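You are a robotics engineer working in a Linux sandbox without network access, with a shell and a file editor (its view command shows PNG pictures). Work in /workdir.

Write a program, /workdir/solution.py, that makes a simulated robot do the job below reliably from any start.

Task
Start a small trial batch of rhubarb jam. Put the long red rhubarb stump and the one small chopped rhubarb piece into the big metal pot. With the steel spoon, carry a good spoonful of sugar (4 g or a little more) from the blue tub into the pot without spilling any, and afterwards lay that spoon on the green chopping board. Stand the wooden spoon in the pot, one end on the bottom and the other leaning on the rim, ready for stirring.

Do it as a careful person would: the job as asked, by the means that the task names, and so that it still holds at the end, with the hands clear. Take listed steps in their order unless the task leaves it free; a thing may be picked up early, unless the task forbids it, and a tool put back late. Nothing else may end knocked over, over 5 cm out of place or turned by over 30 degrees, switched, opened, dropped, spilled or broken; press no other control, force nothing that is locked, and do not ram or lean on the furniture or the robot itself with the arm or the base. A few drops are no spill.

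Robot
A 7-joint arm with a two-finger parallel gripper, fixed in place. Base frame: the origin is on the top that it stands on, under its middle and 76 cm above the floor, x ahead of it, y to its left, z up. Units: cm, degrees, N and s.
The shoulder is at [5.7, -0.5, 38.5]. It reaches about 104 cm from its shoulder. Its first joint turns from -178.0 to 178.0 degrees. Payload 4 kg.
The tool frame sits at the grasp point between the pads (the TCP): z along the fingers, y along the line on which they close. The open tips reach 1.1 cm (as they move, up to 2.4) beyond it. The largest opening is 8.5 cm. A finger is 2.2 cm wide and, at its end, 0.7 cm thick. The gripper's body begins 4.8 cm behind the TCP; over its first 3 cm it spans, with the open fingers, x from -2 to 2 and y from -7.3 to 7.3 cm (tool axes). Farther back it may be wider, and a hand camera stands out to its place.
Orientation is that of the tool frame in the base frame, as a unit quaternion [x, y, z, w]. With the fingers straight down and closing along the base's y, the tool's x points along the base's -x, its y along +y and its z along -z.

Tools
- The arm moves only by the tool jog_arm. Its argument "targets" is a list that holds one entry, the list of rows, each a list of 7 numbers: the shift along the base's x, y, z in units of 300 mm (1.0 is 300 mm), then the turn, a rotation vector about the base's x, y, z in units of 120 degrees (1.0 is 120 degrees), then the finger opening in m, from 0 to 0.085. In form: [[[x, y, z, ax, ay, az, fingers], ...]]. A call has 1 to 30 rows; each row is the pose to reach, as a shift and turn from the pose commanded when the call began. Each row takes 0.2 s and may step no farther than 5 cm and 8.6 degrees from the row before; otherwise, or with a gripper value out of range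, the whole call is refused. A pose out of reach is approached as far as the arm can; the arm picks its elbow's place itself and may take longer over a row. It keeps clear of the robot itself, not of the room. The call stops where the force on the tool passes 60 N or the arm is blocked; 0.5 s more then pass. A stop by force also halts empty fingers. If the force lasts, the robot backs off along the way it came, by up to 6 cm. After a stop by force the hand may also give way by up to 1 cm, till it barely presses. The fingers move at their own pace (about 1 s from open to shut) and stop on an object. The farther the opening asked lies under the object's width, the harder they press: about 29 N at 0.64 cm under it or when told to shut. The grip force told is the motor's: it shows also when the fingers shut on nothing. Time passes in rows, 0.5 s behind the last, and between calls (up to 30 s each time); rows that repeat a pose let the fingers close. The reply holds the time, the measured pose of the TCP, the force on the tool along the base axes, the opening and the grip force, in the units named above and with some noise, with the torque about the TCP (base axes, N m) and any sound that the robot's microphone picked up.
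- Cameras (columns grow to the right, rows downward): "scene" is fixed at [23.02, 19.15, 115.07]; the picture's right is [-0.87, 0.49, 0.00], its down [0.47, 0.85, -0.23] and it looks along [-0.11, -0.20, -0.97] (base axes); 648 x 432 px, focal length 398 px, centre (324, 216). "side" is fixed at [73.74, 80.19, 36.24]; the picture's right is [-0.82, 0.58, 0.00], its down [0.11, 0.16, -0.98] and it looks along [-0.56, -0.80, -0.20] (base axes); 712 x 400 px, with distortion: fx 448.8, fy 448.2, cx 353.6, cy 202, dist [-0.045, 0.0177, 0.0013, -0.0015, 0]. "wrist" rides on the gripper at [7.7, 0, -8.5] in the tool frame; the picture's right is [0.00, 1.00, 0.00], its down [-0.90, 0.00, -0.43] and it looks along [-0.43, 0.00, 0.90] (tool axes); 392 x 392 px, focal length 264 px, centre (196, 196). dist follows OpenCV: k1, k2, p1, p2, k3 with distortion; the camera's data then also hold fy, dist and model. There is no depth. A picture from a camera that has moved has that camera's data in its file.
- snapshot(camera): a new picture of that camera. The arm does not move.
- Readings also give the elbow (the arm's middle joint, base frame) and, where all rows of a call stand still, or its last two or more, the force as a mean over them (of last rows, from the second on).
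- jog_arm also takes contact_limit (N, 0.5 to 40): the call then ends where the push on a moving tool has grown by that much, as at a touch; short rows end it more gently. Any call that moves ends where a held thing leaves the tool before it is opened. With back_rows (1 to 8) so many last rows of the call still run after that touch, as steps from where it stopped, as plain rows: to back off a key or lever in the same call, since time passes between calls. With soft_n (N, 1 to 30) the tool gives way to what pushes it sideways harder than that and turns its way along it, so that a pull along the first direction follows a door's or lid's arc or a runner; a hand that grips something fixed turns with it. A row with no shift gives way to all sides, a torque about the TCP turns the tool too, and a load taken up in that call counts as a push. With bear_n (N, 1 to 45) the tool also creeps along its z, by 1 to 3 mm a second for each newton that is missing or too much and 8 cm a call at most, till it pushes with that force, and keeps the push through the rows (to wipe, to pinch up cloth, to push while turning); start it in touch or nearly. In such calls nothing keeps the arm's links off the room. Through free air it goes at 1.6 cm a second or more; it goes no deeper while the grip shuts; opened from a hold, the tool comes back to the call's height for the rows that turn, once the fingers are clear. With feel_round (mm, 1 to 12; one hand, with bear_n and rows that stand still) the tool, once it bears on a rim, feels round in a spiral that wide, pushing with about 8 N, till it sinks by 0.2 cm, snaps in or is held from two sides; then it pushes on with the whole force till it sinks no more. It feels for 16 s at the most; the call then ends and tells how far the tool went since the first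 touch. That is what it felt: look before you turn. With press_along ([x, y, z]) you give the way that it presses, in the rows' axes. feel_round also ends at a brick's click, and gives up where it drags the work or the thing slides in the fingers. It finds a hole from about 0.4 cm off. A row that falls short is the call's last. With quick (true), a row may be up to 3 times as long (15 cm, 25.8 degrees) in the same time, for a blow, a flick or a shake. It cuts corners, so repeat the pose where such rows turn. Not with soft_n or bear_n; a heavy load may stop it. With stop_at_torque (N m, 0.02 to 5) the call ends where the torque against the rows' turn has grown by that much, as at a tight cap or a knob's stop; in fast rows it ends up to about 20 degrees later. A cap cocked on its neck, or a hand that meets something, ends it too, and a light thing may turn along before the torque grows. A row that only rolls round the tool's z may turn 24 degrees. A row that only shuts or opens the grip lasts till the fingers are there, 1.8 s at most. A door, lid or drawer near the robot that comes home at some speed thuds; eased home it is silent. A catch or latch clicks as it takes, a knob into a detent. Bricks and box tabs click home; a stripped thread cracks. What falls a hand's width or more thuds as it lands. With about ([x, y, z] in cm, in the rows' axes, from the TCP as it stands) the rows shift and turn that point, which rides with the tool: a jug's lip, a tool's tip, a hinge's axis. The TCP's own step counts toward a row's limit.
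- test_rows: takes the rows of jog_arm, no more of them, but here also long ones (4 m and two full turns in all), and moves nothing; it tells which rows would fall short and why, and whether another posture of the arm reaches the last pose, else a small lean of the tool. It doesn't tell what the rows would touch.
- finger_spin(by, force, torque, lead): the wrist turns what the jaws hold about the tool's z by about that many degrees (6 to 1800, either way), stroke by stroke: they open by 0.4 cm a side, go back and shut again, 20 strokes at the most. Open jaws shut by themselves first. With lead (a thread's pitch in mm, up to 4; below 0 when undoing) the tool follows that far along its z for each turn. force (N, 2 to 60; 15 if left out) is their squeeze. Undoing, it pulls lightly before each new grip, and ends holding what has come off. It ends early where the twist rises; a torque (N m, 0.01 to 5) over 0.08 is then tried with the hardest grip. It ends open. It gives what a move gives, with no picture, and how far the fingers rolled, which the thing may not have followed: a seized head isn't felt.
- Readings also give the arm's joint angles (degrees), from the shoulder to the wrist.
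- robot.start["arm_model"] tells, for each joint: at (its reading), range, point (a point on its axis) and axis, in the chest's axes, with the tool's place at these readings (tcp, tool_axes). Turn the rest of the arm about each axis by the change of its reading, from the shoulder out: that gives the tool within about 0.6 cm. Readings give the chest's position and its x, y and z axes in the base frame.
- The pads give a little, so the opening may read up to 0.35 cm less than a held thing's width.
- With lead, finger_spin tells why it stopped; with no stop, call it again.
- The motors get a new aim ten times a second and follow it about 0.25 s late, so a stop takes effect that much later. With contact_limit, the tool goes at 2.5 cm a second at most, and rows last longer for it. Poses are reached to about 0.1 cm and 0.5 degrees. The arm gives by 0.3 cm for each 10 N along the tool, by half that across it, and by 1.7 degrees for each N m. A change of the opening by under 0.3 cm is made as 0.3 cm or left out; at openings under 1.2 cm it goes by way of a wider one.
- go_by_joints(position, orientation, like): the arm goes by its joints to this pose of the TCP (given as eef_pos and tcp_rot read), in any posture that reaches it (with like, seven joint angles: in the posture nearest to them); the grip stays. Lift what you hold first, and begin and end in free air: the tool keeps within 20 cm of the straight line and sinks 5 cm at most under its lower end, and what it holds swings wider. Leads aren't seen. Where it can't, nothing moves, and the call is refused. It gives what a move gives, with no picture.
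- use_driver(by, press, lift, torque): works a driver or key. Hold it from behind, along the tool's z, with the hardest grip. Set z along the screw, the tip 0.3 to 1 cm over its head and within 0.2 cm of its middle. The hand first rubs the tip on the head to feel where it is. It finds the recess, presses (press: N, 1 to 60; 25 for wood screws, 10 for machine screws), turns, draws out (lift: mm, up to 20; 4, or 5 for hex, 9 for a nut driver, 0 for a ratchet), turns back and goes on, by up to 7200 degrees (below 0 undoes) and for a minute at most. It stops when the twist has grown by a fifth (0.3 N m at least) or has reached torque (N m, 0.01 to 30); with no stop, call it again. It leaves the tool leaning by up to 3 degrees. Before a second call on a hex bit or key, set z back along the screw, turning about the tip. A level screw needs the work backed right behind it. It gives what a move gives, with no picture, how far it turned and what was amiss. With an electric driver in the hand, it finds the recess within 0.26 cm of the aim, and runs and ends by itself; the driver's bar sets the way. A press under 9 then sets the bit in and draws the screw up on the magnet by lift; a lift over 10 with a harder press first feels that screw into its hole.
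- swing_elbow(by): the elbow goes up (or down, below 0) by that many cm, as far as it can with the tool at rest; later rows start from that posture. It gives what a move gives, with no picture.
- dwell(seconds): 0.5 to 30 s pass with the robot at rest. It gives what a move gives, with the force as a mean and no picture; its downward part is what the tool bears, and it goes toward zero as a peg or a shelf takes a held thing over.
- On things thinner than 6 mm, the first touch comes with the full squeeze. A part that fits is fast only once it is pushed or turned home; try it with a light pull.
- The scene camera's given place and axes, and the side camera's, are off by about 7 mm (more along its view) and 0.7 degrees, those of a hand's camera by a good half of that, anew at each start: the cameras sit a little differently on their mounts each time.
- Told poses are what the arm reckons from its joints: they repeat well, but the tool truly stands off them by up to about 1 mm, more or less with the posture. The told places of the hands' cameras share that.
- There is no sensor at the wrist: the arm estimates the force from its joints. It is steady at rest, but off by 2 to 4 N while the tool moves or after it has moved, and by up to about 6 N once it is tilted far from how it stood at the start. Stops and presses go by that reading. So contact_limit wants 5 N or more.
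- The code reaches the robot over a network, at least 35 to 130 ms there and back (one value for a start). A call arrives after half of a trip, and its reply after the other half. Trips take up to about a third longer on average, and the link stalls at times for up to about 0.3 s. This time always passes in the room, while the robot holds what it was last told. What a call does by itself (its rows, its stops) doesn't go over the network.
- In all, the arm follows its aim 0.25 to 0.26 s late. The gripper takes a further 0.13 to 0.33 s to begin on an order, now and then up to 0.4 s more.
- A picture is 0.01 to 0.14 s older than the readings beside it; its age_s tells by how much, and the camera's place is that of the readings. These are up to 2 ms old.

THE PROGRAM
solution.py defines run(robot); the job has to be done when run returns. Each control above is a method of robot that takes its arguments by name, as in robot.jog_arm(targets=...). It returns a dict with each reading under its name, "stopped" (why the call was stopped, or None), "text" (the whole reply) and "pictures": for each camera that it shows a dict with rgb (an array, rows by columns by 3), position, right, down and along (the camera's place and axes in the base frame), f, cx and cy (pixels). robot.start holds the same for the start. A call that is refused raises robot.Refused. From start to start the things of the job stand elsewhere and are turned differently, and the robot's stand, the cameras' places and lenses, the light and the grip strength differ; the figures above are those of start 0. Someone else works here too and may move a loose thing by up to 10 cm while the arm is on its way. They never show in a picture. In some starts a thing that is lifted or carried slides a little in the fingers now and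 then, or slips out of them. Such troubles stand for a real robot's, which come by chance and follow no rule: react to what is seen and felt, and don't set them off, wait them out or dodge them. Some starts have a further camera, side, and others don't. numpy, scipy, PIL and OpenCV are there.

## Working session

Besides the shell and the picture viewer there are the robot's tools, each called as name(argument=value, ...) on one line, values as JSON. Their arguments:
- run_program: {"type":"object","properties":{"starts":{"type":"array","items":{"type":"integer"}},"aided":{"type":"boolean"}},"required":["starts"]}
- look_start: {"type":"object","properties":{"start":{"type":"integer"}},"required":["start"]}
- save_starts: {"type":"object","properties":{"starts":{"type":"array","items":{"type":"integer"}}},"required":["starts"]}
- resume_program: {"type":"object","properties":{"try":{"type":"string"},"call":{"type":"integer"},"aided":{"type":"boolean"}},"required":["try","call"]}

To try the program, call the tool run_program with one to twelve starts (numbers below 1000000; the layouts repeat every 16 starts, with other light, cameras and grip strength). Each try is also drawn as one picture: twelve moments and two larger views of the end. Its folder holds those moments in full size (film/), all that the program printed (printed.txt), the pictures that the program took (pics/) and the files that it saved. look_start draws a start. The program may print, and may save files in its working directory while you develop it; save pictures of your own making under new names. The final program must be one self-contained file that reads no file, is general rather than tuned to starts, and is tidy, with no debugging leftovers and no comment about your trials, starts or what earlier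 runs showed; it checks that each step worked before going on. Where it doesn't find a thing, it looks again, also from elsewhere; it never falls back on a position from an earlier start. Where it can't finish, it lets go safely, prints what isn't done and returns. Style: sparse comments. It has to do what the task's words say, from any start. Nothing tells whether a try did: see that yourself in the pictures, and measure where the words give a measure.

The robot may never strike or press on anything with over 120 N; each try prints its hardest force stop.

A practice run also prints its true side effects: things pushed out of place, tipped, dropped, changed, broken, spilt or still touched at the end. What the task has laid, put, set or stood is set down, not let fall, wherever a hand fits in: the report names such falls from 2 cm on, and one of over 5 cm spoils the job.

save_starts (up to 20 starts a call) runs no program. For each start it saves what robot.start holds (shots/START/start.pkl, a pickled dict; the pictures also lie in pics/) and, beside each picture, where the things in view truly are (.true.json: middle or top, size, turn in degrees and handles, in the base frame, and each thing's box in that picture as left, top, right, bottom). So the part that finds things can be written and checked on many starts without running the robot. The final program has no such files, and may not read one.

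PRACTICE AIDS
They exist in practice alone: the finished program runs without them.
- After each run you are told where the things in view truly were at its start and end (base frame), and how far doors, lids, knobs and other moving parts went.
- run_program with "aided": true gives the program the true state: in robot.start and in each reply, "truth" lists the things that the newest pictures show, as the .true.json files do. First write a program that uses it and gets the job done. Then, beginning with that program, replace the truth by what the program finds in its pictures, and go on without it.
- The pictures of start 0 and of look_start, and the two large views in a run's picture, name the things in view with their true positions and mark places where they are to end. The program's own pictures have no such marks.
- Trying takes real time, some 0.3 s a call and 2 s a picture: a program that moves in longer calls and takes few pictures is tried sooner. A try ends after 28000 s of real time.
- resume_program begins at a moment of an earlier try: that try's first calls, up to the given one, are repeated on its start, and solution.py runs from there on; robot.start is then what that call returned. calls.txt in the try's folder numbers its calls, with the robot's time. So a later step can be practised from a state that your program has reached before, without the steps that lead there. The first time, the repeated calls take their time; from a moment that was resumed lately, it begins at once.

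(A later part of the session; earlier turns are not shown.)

run_program(starts=[1201,1202,1203,1204,1205,1206,1207,1208,1209,1210,1211,1212])

```text
start 1201: the program ran to its end; ended at 371 s after 176 calls; force stops 0; side effects: none; picture: runs/041_start1201/film.png
truly, at the start (base frame, cm): rhubarb stump middle [40.0, 28.3, 1.7], turned -76.0 degrees; stock pot middle [33.0, -4.0, 8.0], turned -45.0 degrees; rhubarb piece middle [32.2, 34.3, 1.6], turned -55.0 degrees; spoon middle [5.4, 27.1, 0.9], turned 72.0 degrees; sugar tub middle [18.0, -20.0, 7.3], turned -90.0 degrees; chopping board middle [32.6, 37.9, 0.4], turned -89.0 degrees; wooden spoon middle [32.0, 18.0, 0.8], turned 0.0 degrees; pot top [33.0, -4.0, 0.5], turned -45.0 degrees
truly, at the end (base frame, cm): rhubarb stump middle [31.3, -5.4, 1.4], turned -137.0 degrees; stock pot middle [33.0, -4.0, 8.0], turned -45.0 degrees; rhubarb piece middle [31.3, -0.7, 1.3], turned -60.0 degrees; spoon middle [37.6, 38.7, 1.7], turned 94.0 degrees; sugar tub middle [18.0, -20.0, 7.3], turned -90.0 degrees; chopping board middle [33.0, 38.4, 0.4], turned -86.0 degrees; wooden spoon middle [29.7, -1.0, 10.6], turned -45.0 degrees; pot top [33.0, -4.0, 0.5], turned -45.0 degrees
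truly, parts that move: shutter button slides from 0 (shut) to 2 (open) mm: -0 at the start, -0 to -0 on the way, -0 at the end; bucket handle turns from 0 (shut) to 251 (open) degrees: -0 at the start, -0 to -0 on the way, -0 at the end
done: look over the table
done: put the rhubarb stump into the pot
done: put the rhubarb piece into the pot
about 5.3 g of sugar on the spoon
done: carry a spoonful of sugar into the pot
done: lay the steel spoon on the board
done: stand the wooden spoon in the pot

start 1202: the program ran to its end; ended at 383 s after 186 calls; force stops 0; side effects: none; picture: runs/041_start1202/film.png
truly, at the start (base frame, cm): rhubarb stump middle [40.0, 23.3, 1.7], turned -76.0 degrees; stock pot middle [33.0, -9.0, 8.0], turned -45.0 degrees; rhubarb piece middle [32.2, 29.3, 1.6], turned -55.0 degrees; spoon middle [5.0, 32.2, 0.9], turned -132.0 degrees; sugar tub middle [18.0, -25.0, 7.3], turned -90.0 degrees; chopping board middle [32.6, 32.9, 0.4], turned -89.0 degrees; wooden spoon middle [32.0, 13.0, 0.8], turned 0.0 degrees; pot top [33.0, -9.0, 0.5], turned -45.0 degrees
truly, at the end (base frame, cm): rhubarb stump middle [31.6, -10.7, 1.4], turned -116.0 degrees; stock pot middle [33.0, -9.0, 8.0], turned -45.0 degrees; rhubarb piece middle [30.0, -7.7, 1.3], turned -20.0 degrees; spoon middle [37.4, 32.7, 1.7], turned 92.0 degrees; sugar tub middle [18.0, -25.0, 7.3], turned -90.0 degrees; chopping board middle [32.6, 32.8, 0.4], turned -89.0 degrees; wooden spoon middle [30.0, -5.8, 10.6], turned -45.0 degrees; pot top [33.0, -9.0, 0.5], turned -45.0 degrees
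truly, parts that move: shutter button slides from 0 (shut) to 2 (open) mm: -0 at the start, -0 to -0 on the way, -0 at the end; bucket handle turns from 0 (shut) to 251 (open) degrees: -0 at the start, -0 to -0 on the way, -0 at the end
done: look over the table
done: put the rhubarb stump into the pot
done: put the rhubarb piece into the pot
setback: the steel spoon has been moved
about 5.7 g of sugar on the spoon
done: carry a spoonful of sugar into the pot
done: lay the steel spoon on the board
done: stand the wooden spoon in the pot

start 1203: the program ran to its end; ended at 385 s after 177 calls; force stops 0; side effects: none; picture: runs/041_start1203/film.png
truly, at the start (base frame, cm): rhubarb stump middle [40.0, 23.3, 1.7], turned -76.0 degrees; stock pot middle [33.0, -9.0, 8.0], turned -45.0 degrees; rhubarb piece middle [32.2, 29.3, 1.6], turned -55.0 degrees; spoon middle [6.2, 27.6, 0.9], turned -83.0 degrees; sugar tub middle [18.0, -25.0, 7.3], turned -90.0 degrees; chopping board middle [32.6, 32.9, 0.4], turned -89.0 degrees; wooden spoon middle [32.0, 13.0, 0.8], turned 0.0 degrees; pot top [33.0, -9.0, 0.5], turned -45.0 degrees; rhubarb stalk middle [29.8, 58.7, 20.2], turned -89.0 degrees; rhubarb stalk middle [22.1, 62.8, 26.8], turned -81.0 degrees; rhubarb stalk middle [20.4, 60.2, 19.9], turned -140.0 degrees; rhubarb stalk middle [26.2, 67.6, 23.6], turned -17.0 degrees; rhubarb stalk middle [23.9, 58.9, 14.2], turned -85.0 degrees; rhubarb stalk middle [17.3, 64.8, 19.9], turned 171.0 degrees; rhubarb stalk middle [27.3, 63.6, 14.1], turned -122.0 degrees; rhubarb stalk middle [16.0, 67.0, 22.8], turned -92.0 degrees
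truly, at the end (base frame, cm): rhubarb stump middle [31.5, -10.8, 1.4], turned -135.0 degrees; stock pot middle [33.0, -9.0, 8.0], turned -45.0 degrees; rhubarb piece middle [32.7, -6.1, 1.3], turned -80.0 degrees; spoon middle [37.8, 32.9, 1.7], turned 91.0 degrees; sugar tub middle [18.0, -25.0, 7.3], turned -90.0 degrees; chopping board middle [32.6, 32.9, 0.4], turned -89.0 degrees; wooden spoon middle [29.1, -10.8, 10.5], turned 30.0 degrees
truly, parts that move: shutter button slides from 0 (shut) to 2 (open) mm: -0 at the start, -0 to -0 on the way, -0 at the end; bucket handle turns from 0 (shut) to 251 (open) degrees: -0 at the start, -0 to -0 on the way, -0 at the end
done: look over the table
done: put the rhubarb stump into the pot
done: put the rhubarb piece into the pot
about 4.9 g of sugar on the spoon
done: carry a spoonful of sugar into the pot
done: lay the steel spoon on the board
done: stand the wooden spoon in the pot

start 1204: the program ran to its end; ended at 315 s after 157 calls; force stops 0; side effects: none; picture: runs/041_start1204/film.png
truly, at the start (base frame, cm): rhubarb stump middle [16.7, 40.0, 1.7], turned 14.0 degrees; stock pot middle [49.0, 33.0, 8.0], turned 45.0 degrees; rhubarb piece middle [10.7, 32.2, 1.6], turned 35.0 degrees; spoon middle [22.9, 1.4, 0.9], turned -175.0 degrees; sugar tub middle [65.0, 18.0, 7.3], turned 0.0 degrees; chopping board middle [7.1, 32.6, 0.4], turned 1.0 degrees; wooden spoon middle [27.0, 32.0, 0.8], turned 90.0 degrees; pot top [49.0, 33.0, 0.5], turned 45.0 degrees
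truly, at the end (base frame, cm): rhubarb stump middle [47.5, 31.5, 1.4], turned -116.0 degrees; stock pot middle [49.0, 33.0, 8.0], turned 45.0 degrees; rhubarb piece middle [46.0, 34.1, 1.3], turned -30.0 degrees; spoon middle [7.1, 34.3, 1.7], turned 166.0 degrees; sugar tub middle [65.0, 18.0, 7.3], turned 0.0 degrees; chopping board middle [7.1, 32.6, 0.4], turned 1.0 degrees; wooden spoon middle [51.2, 29.0, 10.7], turned 120.0 degrees; pot top [49.0, 33.0, 0.5], turned 45.0 degrees
done: look over the table
done: put the rhubarb stump into the pot
done: put the rhubarb piece into the pot
about 5.1 g of sugar on the spoon
done: carry a spoonful of sugar into the pot
done: lay the steel spoon on the board
done: stand the wooden spoon in the pot

start 1205: the program ran to its end; ended at 359 s after 178 calls; force stops 0; side effects: none; picture: runs/041_start1205/film.png
truly, at the start (base frame, cm): rhubarb stump middle [40.0, 23.3, 1.7], turned -76.0 degrees; stock pot middle [33.0, -9.0, 8.0], turned -45.0 degrees; rhubarb piece middle [32.2, 29.3, 1.6], turned -55.0 degrees; spoon middle [10.9, 34.5, 0.9], turned 80.0 degrees; sugar tub middle [18.0, -25.0, 7.3], turned -90.0 degrees; chopping board middle [32.6, 32.9, 0.4], turned -89.0 degrees; wooden spoon middle [32.0, 13.0, 0.8], turned 0.0 degrees; pot top [33.0, -9.0, 0.5], turned -45.0 degrees
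truly, at the end (base frame, cm): rhubarb stump middle [31.2, -10.4, 1.4], turned -138.0 degrees; stock pot middle [33.0, -9.0, 8.0], turned -45.0 degrees; rhubarb piece middle [31.5, -5.8, 1.3], turned -60.0 degrees; spoon middle [37.1, 32.9, 1.7], turned 92.0 degrees; sugar tub middle [18.0, -25.0, 7.3], turned -90.0 degrees; chopping board middle [32.6, 32.8, 0.4], turned -88.0 degrees; wooden spoon middle [31.1, -9.9, 9.7], turned 27.0 degrees
truly, parts that move: shutter button slides from 0 (shut) to 2 (open) mm: -0 at the start, -0 to -0 on the way, -0 at the end; bucket handle turns from 0 (shut) to 251 (open) degrees: -0 at the start, -0 to -0 on the way, -0 at the end
done: look over the table
done: put the rhubarb stump into the pot
done: put the rhubarb piece into the pot
about 5.8 g of sugar on the spoon
done: carry a spoonful of sugar into the pot
done: lay the steel spoon on the board
done: stand the wooden spoon in the pot

start 1206: the program ran to its end; ended at 375 s after 178 calls; force stops 0; side effects: none; picture: runs/041_start1206/film.png
truly, at the start (base frame, cm): rhubarb stump middle [40.0, 23.3, 1.7], turned -76.0 degrees; stock pot middle [33.0, -9.0, 8.0], turned -45.0 degrees; rhubarb piece middle [32.2, 29.3, 1.6], turned -55.0 degrees; spoon middle [13.7, 27.6, 0.9], turned -90.0 degrees; sugar tub middle [18.0, -25.0, 7.3], turned -90.0 degrees; chopping board middle [32.6, 32.9, 0.4], turned -89.0 degrees; wooden spoon middle [32.0, 13.0, 0.8], turned 0.0 degrees; pot top [33.0, -9.0, 0.5], turned -45.0 degrees; rhubarb stalk middle [22.1, 62.8, 26.8], turned -81.0 degrees; rhubarb stalk middle [29.8, 58.7, 20.2], turned -89.0 degrees; rhubarb stalk middle [20.4, 60.2, 19.9], turned -140.0 degrees
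truly, at the end (base frame, cm): rhubarb stump middle [31.1, -10.5, 1.4], turned -137.0 degrees; stock pot middle [33.0, -9.0, 8.0], turned -45.0 degrees; rhubarb piece middle [31.4, -5.8, 1.3], turned -60.0 degrees; spoon middle [37.2, 33.1, 1.7], turned 92.0 degrees; sugar tub middle [18.0, -25.0, 7.3], turned -90.0 degrees; chopping board middle [32.7, 32.9, 0.4], turned -89.0 degrees; wooden spoon middle [29.9, -6.0, 10.6], turned -45.0 degrees
truly, parts that move: shutter button slides from 0 (shut) to 2 (open) mm: -0 at the start, -0 to -0 on the way, -0 at the end; bucket handle turns from 0 (shut) to 251 (open) degrees: -0 at the start, -0 to -0 on the way, -0 at the end
done: look over the table
done: put the rhubarb stump into the pot
done: put the rhubarb piece into the pot
about 5.2 g of sugar on the spoon
done: carry a spoonful of sugar into the pot
done: lay the steel spoon on the board
done: stand the wooden spoon in the pot

start 1207: the program ran to its end; ended at 385 s after 182 calls; force stops 0; side effects: none; picture: runs/041_start1207/film.png
truly, at the start (base frame, cm): rhubarb stump middle [40.0, 23.3, 1.7], turned -76.0 degrees; stock pot middle [33.0, -9.0, 8.0], turned -45.0 degrees; rhubarb piece middle [32.2, 29.3, 1.6], turned -55.0 degrees; spoon middle [-4.9, 36.8, 0.9], turned -160.0 degrees; sugar tub middle [18.0, -25.0, 7.3], turned -90.0 degrees; chopping board middle [32.6, 32.9, 0.4], turned -89.0 degrees; wooden spoon middle [32.0, 13.0, 0.8], turned 0.0 degrees; pot top [33.0, -9.0, 0.5], turned -45.0 degrees
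truly, at the end (base frame, cm): rhubarb stump middle [31.0, -10.6, 1.4], turned -139.0 degrees; stock pot middle [33.0, -9.0, 8.0], turned -45.0 degrees; rhubarb piece middle [33.0, -6.1, 1.3], turned -100.0 degrees; spoon middle [37.2, 31.7, 1.7], turned 92.0 degrees; sugar tub middle [18.0, -25.0, 7.3], turned -90.0 degrees; chopping board middle [32.7, 32.9, 0.4], turned -89.0 degrees; wooden spoon middle [31.0, -9.8, 9.7], turned 28.0 degrees; pot top [33.0, -9.0, 0.5], turned -45.0 degrees
truly, parts that move: shutter button slides from 0 (shut) to 2 (open) mm: -0 at the start, -0 to -0 on the way, -0 at the end; bucket handle turns from 0 (shut) to 251 (open) degrees: -0 at the start, -0 to -0 on the way, -0 at the end
done: look over the table
done: put the rhubarb stump into the pot
done: put the rhubarb piece into the pot
about 5.6 g of sugar on the spoon
done: carry a spoonful of sugar into the pot
done: lay the steel spoon on the board
setback: a move was refused: it found no way there; nothing moved
done: stand the wooden spoon in the pot

start 1208: the program ran to its end; ended at 427 s after 207 calls; force stops 0; side effects: none; picture: runs/041_start1208/film.png
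truly, at the start (base frame, cm): rhubarb stump middle [40.0, 23.3, 1.7], turned -76.0 degrees; stock pot middle [33.0, -9.0, 8.0], turned -45.0 degrees; rhubarb piece middle [32.2, 29.3, 1.6], turned -55.0 degrees; spoon middle [1.6, 35.3, 0.9], turned 106.0 degrees; sugar tub middle [18.0, -25.0, 7.3], turned -90.0 degrees; chopping board middle [32.6, 32.9, 0.4], turned -89.0 degrees; wooden spoon middle [32.0, 13.0, 0.8], turned 0.0 degrees; pot top [33.0, -9.0, 0.5], turned -45.0 degrees; rhubarb stalk middle [29.8, 58.7, 20.2], turned -89.0 degrees; rhubarb stalk middle [22.1, 62.8, 26.8], turned -81.0 degrees
truly, at the end (base frame, cm): rhubarb stump middle [31.2, -10.6, 1.4], turned -116.0 degrees; stock pot middle [33.0, -9.0, 8.0], turned -45.0 degrees; rhubarb piece middle [30.0, -7.5, 1.3], turned -40.0 degrees; spoon middle [37.4, 33.0, 1.7], turned 92.0 degrees; sugar tub middle [18.0, -25.0, 7.3], turned -90.0 degrees; chopping board middle [32.7, 32.9, 0.4], turned -89.0 degrees; wooden spoon middle [29.7, -5.9, 10.6], turned -45.0 degrees
truly, parts that move: shutter button slides from 0 (shut) to 2 (open) mm: -0 at the start, -0 to -0 on the way, -0 at the end; bucket handle turns from 0 (shut) to 251 (open) degrees: -0 at the start, -0 to -0 on the way, -0 at the end
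done: look over the table
done: put the rhubarb stump into the pot
done: put the rhubarb piece into the pot
setback: the steel spoon slipped out of the fingers
setback: the steel spoon slipped out of the fingers
about 5.5 g of sugar on the spoon
done: carry a spoonful of sugar into the pot
done: lay the steel spoon on the board
done: stand the wooden spoon in the pot

start 1209: the program ran to its end; ended at 378 s after 184 calls; force stops 0; side effects: none; picture: runs/041_start1209/film.png
truly, at the start (base frame, cm): rhubarb stump middle [40.0, 23.3, 1.7], turned -76.0 degrees; stock pot middle [33.0, -9.0, 8.0], turned -45.0 degrees; rhubarb piece middle [32.2, 29.3, 1.6], turned -55.0 degrees; spoon middle [1.9, 38.2, 0.9], turned -11.0 degrees; sugar tub middle [18.0, -25.0, 7.3], turned -90.0 degrees; chopping board middle [32.6, 32.9, 0.4], turned -89.0 degrees; wooden spoon middle [32.0, 13.0, 0.8], turned 0.0 degrees; pot top [33.0, -9.0, 0.5], turned -45.0 degrees; rhubarb stalk middle [22.1, 62.8, 26.8], turned -81.0 degrees; rhubarb stalk middle [29.8, 58.7, 20.2], turned -89.0 degrees; rhubarb stalk middle [20.4, 60.2, 19.9], turned -140.0 degrees; rhubarb stalk middle [23.9, 58.9, 14.2], turned -85.0 degrees; rhubarb stalk middle [17.3, 64.8, 19.9], turned 171.0 degrees; rhubarb stalk middle [26.2, 67.6, 23.6], turned -17.0 degrees; rhubarb stalk middle [16.0, 67.0, 22.8], turned -92.0 degrees; rhubarb stalk middle [18.9, 61.8, 12.6], turned -161.0 degrees
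truly, at the end (base frame, cm): rhubarb stump middle [31.4, -10.4, 1.4], turned -138.0 degrees; stock pot middle [33.0, -9.0, 8.0], turned -45.0 degrees; rhubarb piece middle [31.6, -5.8, 1.3], turned -60.0 degrees; spoon middle [37.4, 33.0, 1.7], turned 93.0 degrees; sugar tub middle [18.0, -25.0, 7.3], turned -90.0 degrees; chopping board middle [32.8, 32.9, 0.4], turned -88.0 degrees; wooden spoon middle [30.0, -5.8, 10.6], turned -45.0 degrees
truly, parts that move: shutter button slides from 0 (shut) to 2 (open) mm: -0 at the start, -0 to -0 on the way, -0 at the end; bucket handle turns from 0 (shut) to 251 (open) degrees: -0 at the start, -0 to -0 on the way, -0 at the end
done: look over the table
done: put the rhubarb stump into the pot
done: put the rhubarb piece into the pot
about 4.4 g of sugar on the spoon
about 5.7 g of sugar on the spoon
done: carry a spoonful of sugar into the pot
done: lay the steel spoon on the board
done: stand the wooden spoon in the pot

start 1210: the program ran to its end; ended at 369 s after 176 calls; force stops 0; side effects: none; picture: runs/041_start1210/film.png
truly, at the start (base frame, cm): rhubarb stump middle [40.0, 28.3, 1.7], turned -76.0 degrees; stock pot middle [33.0, -4.0, 8.0], turned -45.0 degrees; rhubarb piece middle [32.2, 34.3, 1.6], turned -55.0 degrees; spoon middle [6.2, 27.3, 0.9], turned 128.0 degrees; sugar tub middle [18.0, -20.0, 7.3], turned -90.0 degrees; chopping board middle [32.6, 37.9, 0.4], turned -89.0 degrees; wooden spoon middle [32.0, 18.0, 0.8], turned 0.0 degrees; pot top [33.0, -4.0, 0.5], turned -45.0 degrees
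truly, at the end (base frame, cm): rhubarb stump middle [31.0, -5.4, 1.4], turned -117.0 degrees; stock pot middle [33.0, -4.0, 8.0], turned -45.0 degrees; rhubarb piece middle [35.9, -2.6, 1.3], turned -160.0 degrees; spoon middle [37.1, 38.3, 1.7], turned 91.0 degrees; sugar tub middle [18.0, -20.0, 7.3], turned -90.0 degrees; chopping board middle [32.6, 37.9, 0.4], turned -89.0 degrees; wooden spoon middle [29.9, -1.2, 10.5], turned -45.0 degrees; pot top [33.0, -4.0, 0.5], turned -45.0 degrees
truly, parts that move: shutter button slides from 0 (shut) to 2 (open) mm: -0 at the start, -0 to -0 on the way, -0 at the end; bucket handle turns from 0 (shut) to 251 (open) degrees: -0 at the start, -0 to -0 on the way, -0 at the end
done: look over the table
done: put the rhubarb stump into the pot
done: put the rhubarb piece into the pot
about 4.9 g of sugar on the spoon
done: carry a spoonful of sugar into the pot
done: lay the steel spoon on the board
done: stand the wooden spoon in the pot

start 1211: the program ran to its end; ended at 536 s after 243 calls; force stops 0; side effects: none; picture: runs/041_start1211/film.png
truly, at the start (base frame, cm): rhubarb stump middle [40.0, 23.3, 1.7], turned -76.0 degrees; stock pot middle [33.0, -9.0, 8.0], turned -45.0 degrees; rhubarb piece middle [32.2, 29.3, 1.6], turned -55.0 degrees; spoon middle [5.3, 28.3, 0.9], turned -37.0 degrees; sugar tub middle [18.0, -25.0, 7.3], turned -90.0 degrees; chopping board middle [32.6, 32.9, 0.4], turned -89.0 degrees; wooden spoon middle [32.0, 13.0, 0.8], turned 0.0 degrees; pot top [33.0, -9.0, 0.5], turned -45.0 degrees; rhubarb stalk middle [22.1, 62.8, 26.8], turned -81.0 degrees; rhubarb stalk middle [29.8, 58.7, 20.2], turned -89.0 degrees; rhubarb stalk middle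 [20.4, 60.2, 19.9], turned -140.0 degrees; rhubarb stalk middle [23.9, 58.9, 14.2], turned -85.0 degrees; rhubarb stalk middle [17.3, 64.8, 19.9], turned 171.0 degrees; rhubarb stalk middle [26.2, 67.6, 23.6], turned -17.0 degrees; rhubarb stalk middle [31.3, 67.0, 24.1], turned -28.0 degrees; rhubarb stalk middle [16.0, 67.0, 22.8], turned -92.0 degrees
truly, at the end (base frame, cm): rhubarb stump middle [31.4, -10.4, 1.4], turned -137.0 degrees; stock pot middle [33.0, -9.0, 8.0], turned -45.0 degrees; rhubarb piece middle [31.6, -6.0, 1.3], turned -60.0 degrees; spoon middle [38.6, 30.1, 1.7], turned 106.0 degrees; sugar tub middle [18.0, -25.0, 7.3], turned -90.0 degrees; chopping board middle [33.0, 33.2, 0.4], turned -87.0 degrees; wooden spoon middle [30.0, -6.0, 10.5], turned -45.0 degrees
truly, parts that move: shutter button slides from 0 (shut) to 2 (open) mm: -0 at the start, -0 to -0 on the way, -0 at the end; bucket handle turns from 0 (shut) to 251 (open) degrees: -0 at the start, -0 to -0 on the way, -0 at the end
done: look over the table
done: put the rhubarb stump into the pot
done: put the rhubarb piece into the pot
setback: the steel spoon slipped out of the fingers
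setback: the steel spoon slipped out of the fingers
about 4.6 g of sugar on the spoon
about 3.7 g of sugar on the spoon
about 2.9 g of sugar on the spoon
about 3.2 g of sugar on the spoon
setback: there is not enough sugar in the pot yet
about 3.3 g of sugar on the spoon
done: carry a spoonful of sugar into the pot
done: lay the steel spoon on the board
done: stand the wooden spoon in the pot

start 1212: the program ran to its end; ended at 338 s after 165 calls; force stops 0; side effects: none; picture: runs/041_start1212/film.png
truly, at the start (base frame, cm): rhubarb stump middle [40.0, 28.3, 1.7], turned -76.0 degrees; stock pot middle [33.0, -4.0, 8.0], turned -45.0 degrees; rhubarb piece middle [32.2, 34.3, 1.6], turned -55.0 degrees; spoon middle [9.1, 33.7, 0.9], turned 163.0 degrees; sugar tub middle [18.0, -20.0, 7.3], turned -90.0 degrees; chopping board middle [32.6, 37.9, 0.4], turned -89.0 degrees; wooden spoon middle [32.0, 18.0, 0.8], turned 0.0 degrees; pot top [33.0, -4.0, 0.5], turned -45.0 degrees
truly, at the end (base frame, cm): rhubarb stump middle [31.1, -5.4, 1.4], turned -136.0 degrees; stock pot middle [33.0, -4.0, 8.0], turned -45.0 degrees; rhubarb piece middle [31.5, -0.9, 1.3], turned -60.0 degrees; spoon middle [37.3, 37.4, 1.7], turned 107.0 degrees; sugar tub middle [18.0, -20.0, 7.3], turned -90.0 degrees; chopping board middle [32.6, 37.9, 0.4], turned -89.0 degrees; wooden spoon middle [29.8, -1.1, 10.6], turned -45.0 degrees; pot top [33.0, -4.0, 0.5], turned -45.0 degrees
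truly, parts that move: shutter button slides from 0 (shut) to 2 (open) mm: -0 at the start, -0 to -0 on the way, -0 at the end
done: look over the table
done: put the rhubarb stump into the pot
done: put the rhubarb piece into the pot
about 4.5 g of sugar on the spoon
about 7.8 g of sugar on the spoon
done: carry a spoonful of sugar into the pot
done: lay the steel spoon on the board
done: stand the wooden spoon in the pot
```

```bash
cd /workdir && md5sum solution.py && ls runs | tail -15 && ls runs/041_start1211 && cat runs/041_start1211/printed.txt
```

```text
7be513c7b6d41b4e05b8dfdcfc14436f  solution.py
040_start55
040_start57
040_start58
041_start1201
041_start1202
041_start1203
041_start1204
041_start1205
041_start1206
041_start1207
041_start1208
041_start1209
041_start1210
041_start1211
041_start1212
calls.txt
film
film.png
pics
printed.txt
solution.py
done: look over the table
done: put the rhubarb stump into the pot
done: put the rhubarb piece into the pot
setback: the steel spoon slipped out of the fingers
setback: the steel spoon slipped out of the fingers
about 4.6 g of sugar on the spoon
about 3.7 g of sugar on the spoon
about 2.9 g of sugar on the spoon
about 3.2 g of sugar on the spoon
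setback: there is not enough sugar in the pot yet
about 3.3 g of sugar on the spoon
done: carry a spoonful of sugar into the pot
done: lay the steel spoon on the board
done: stand the wooden spoon in the pot
```

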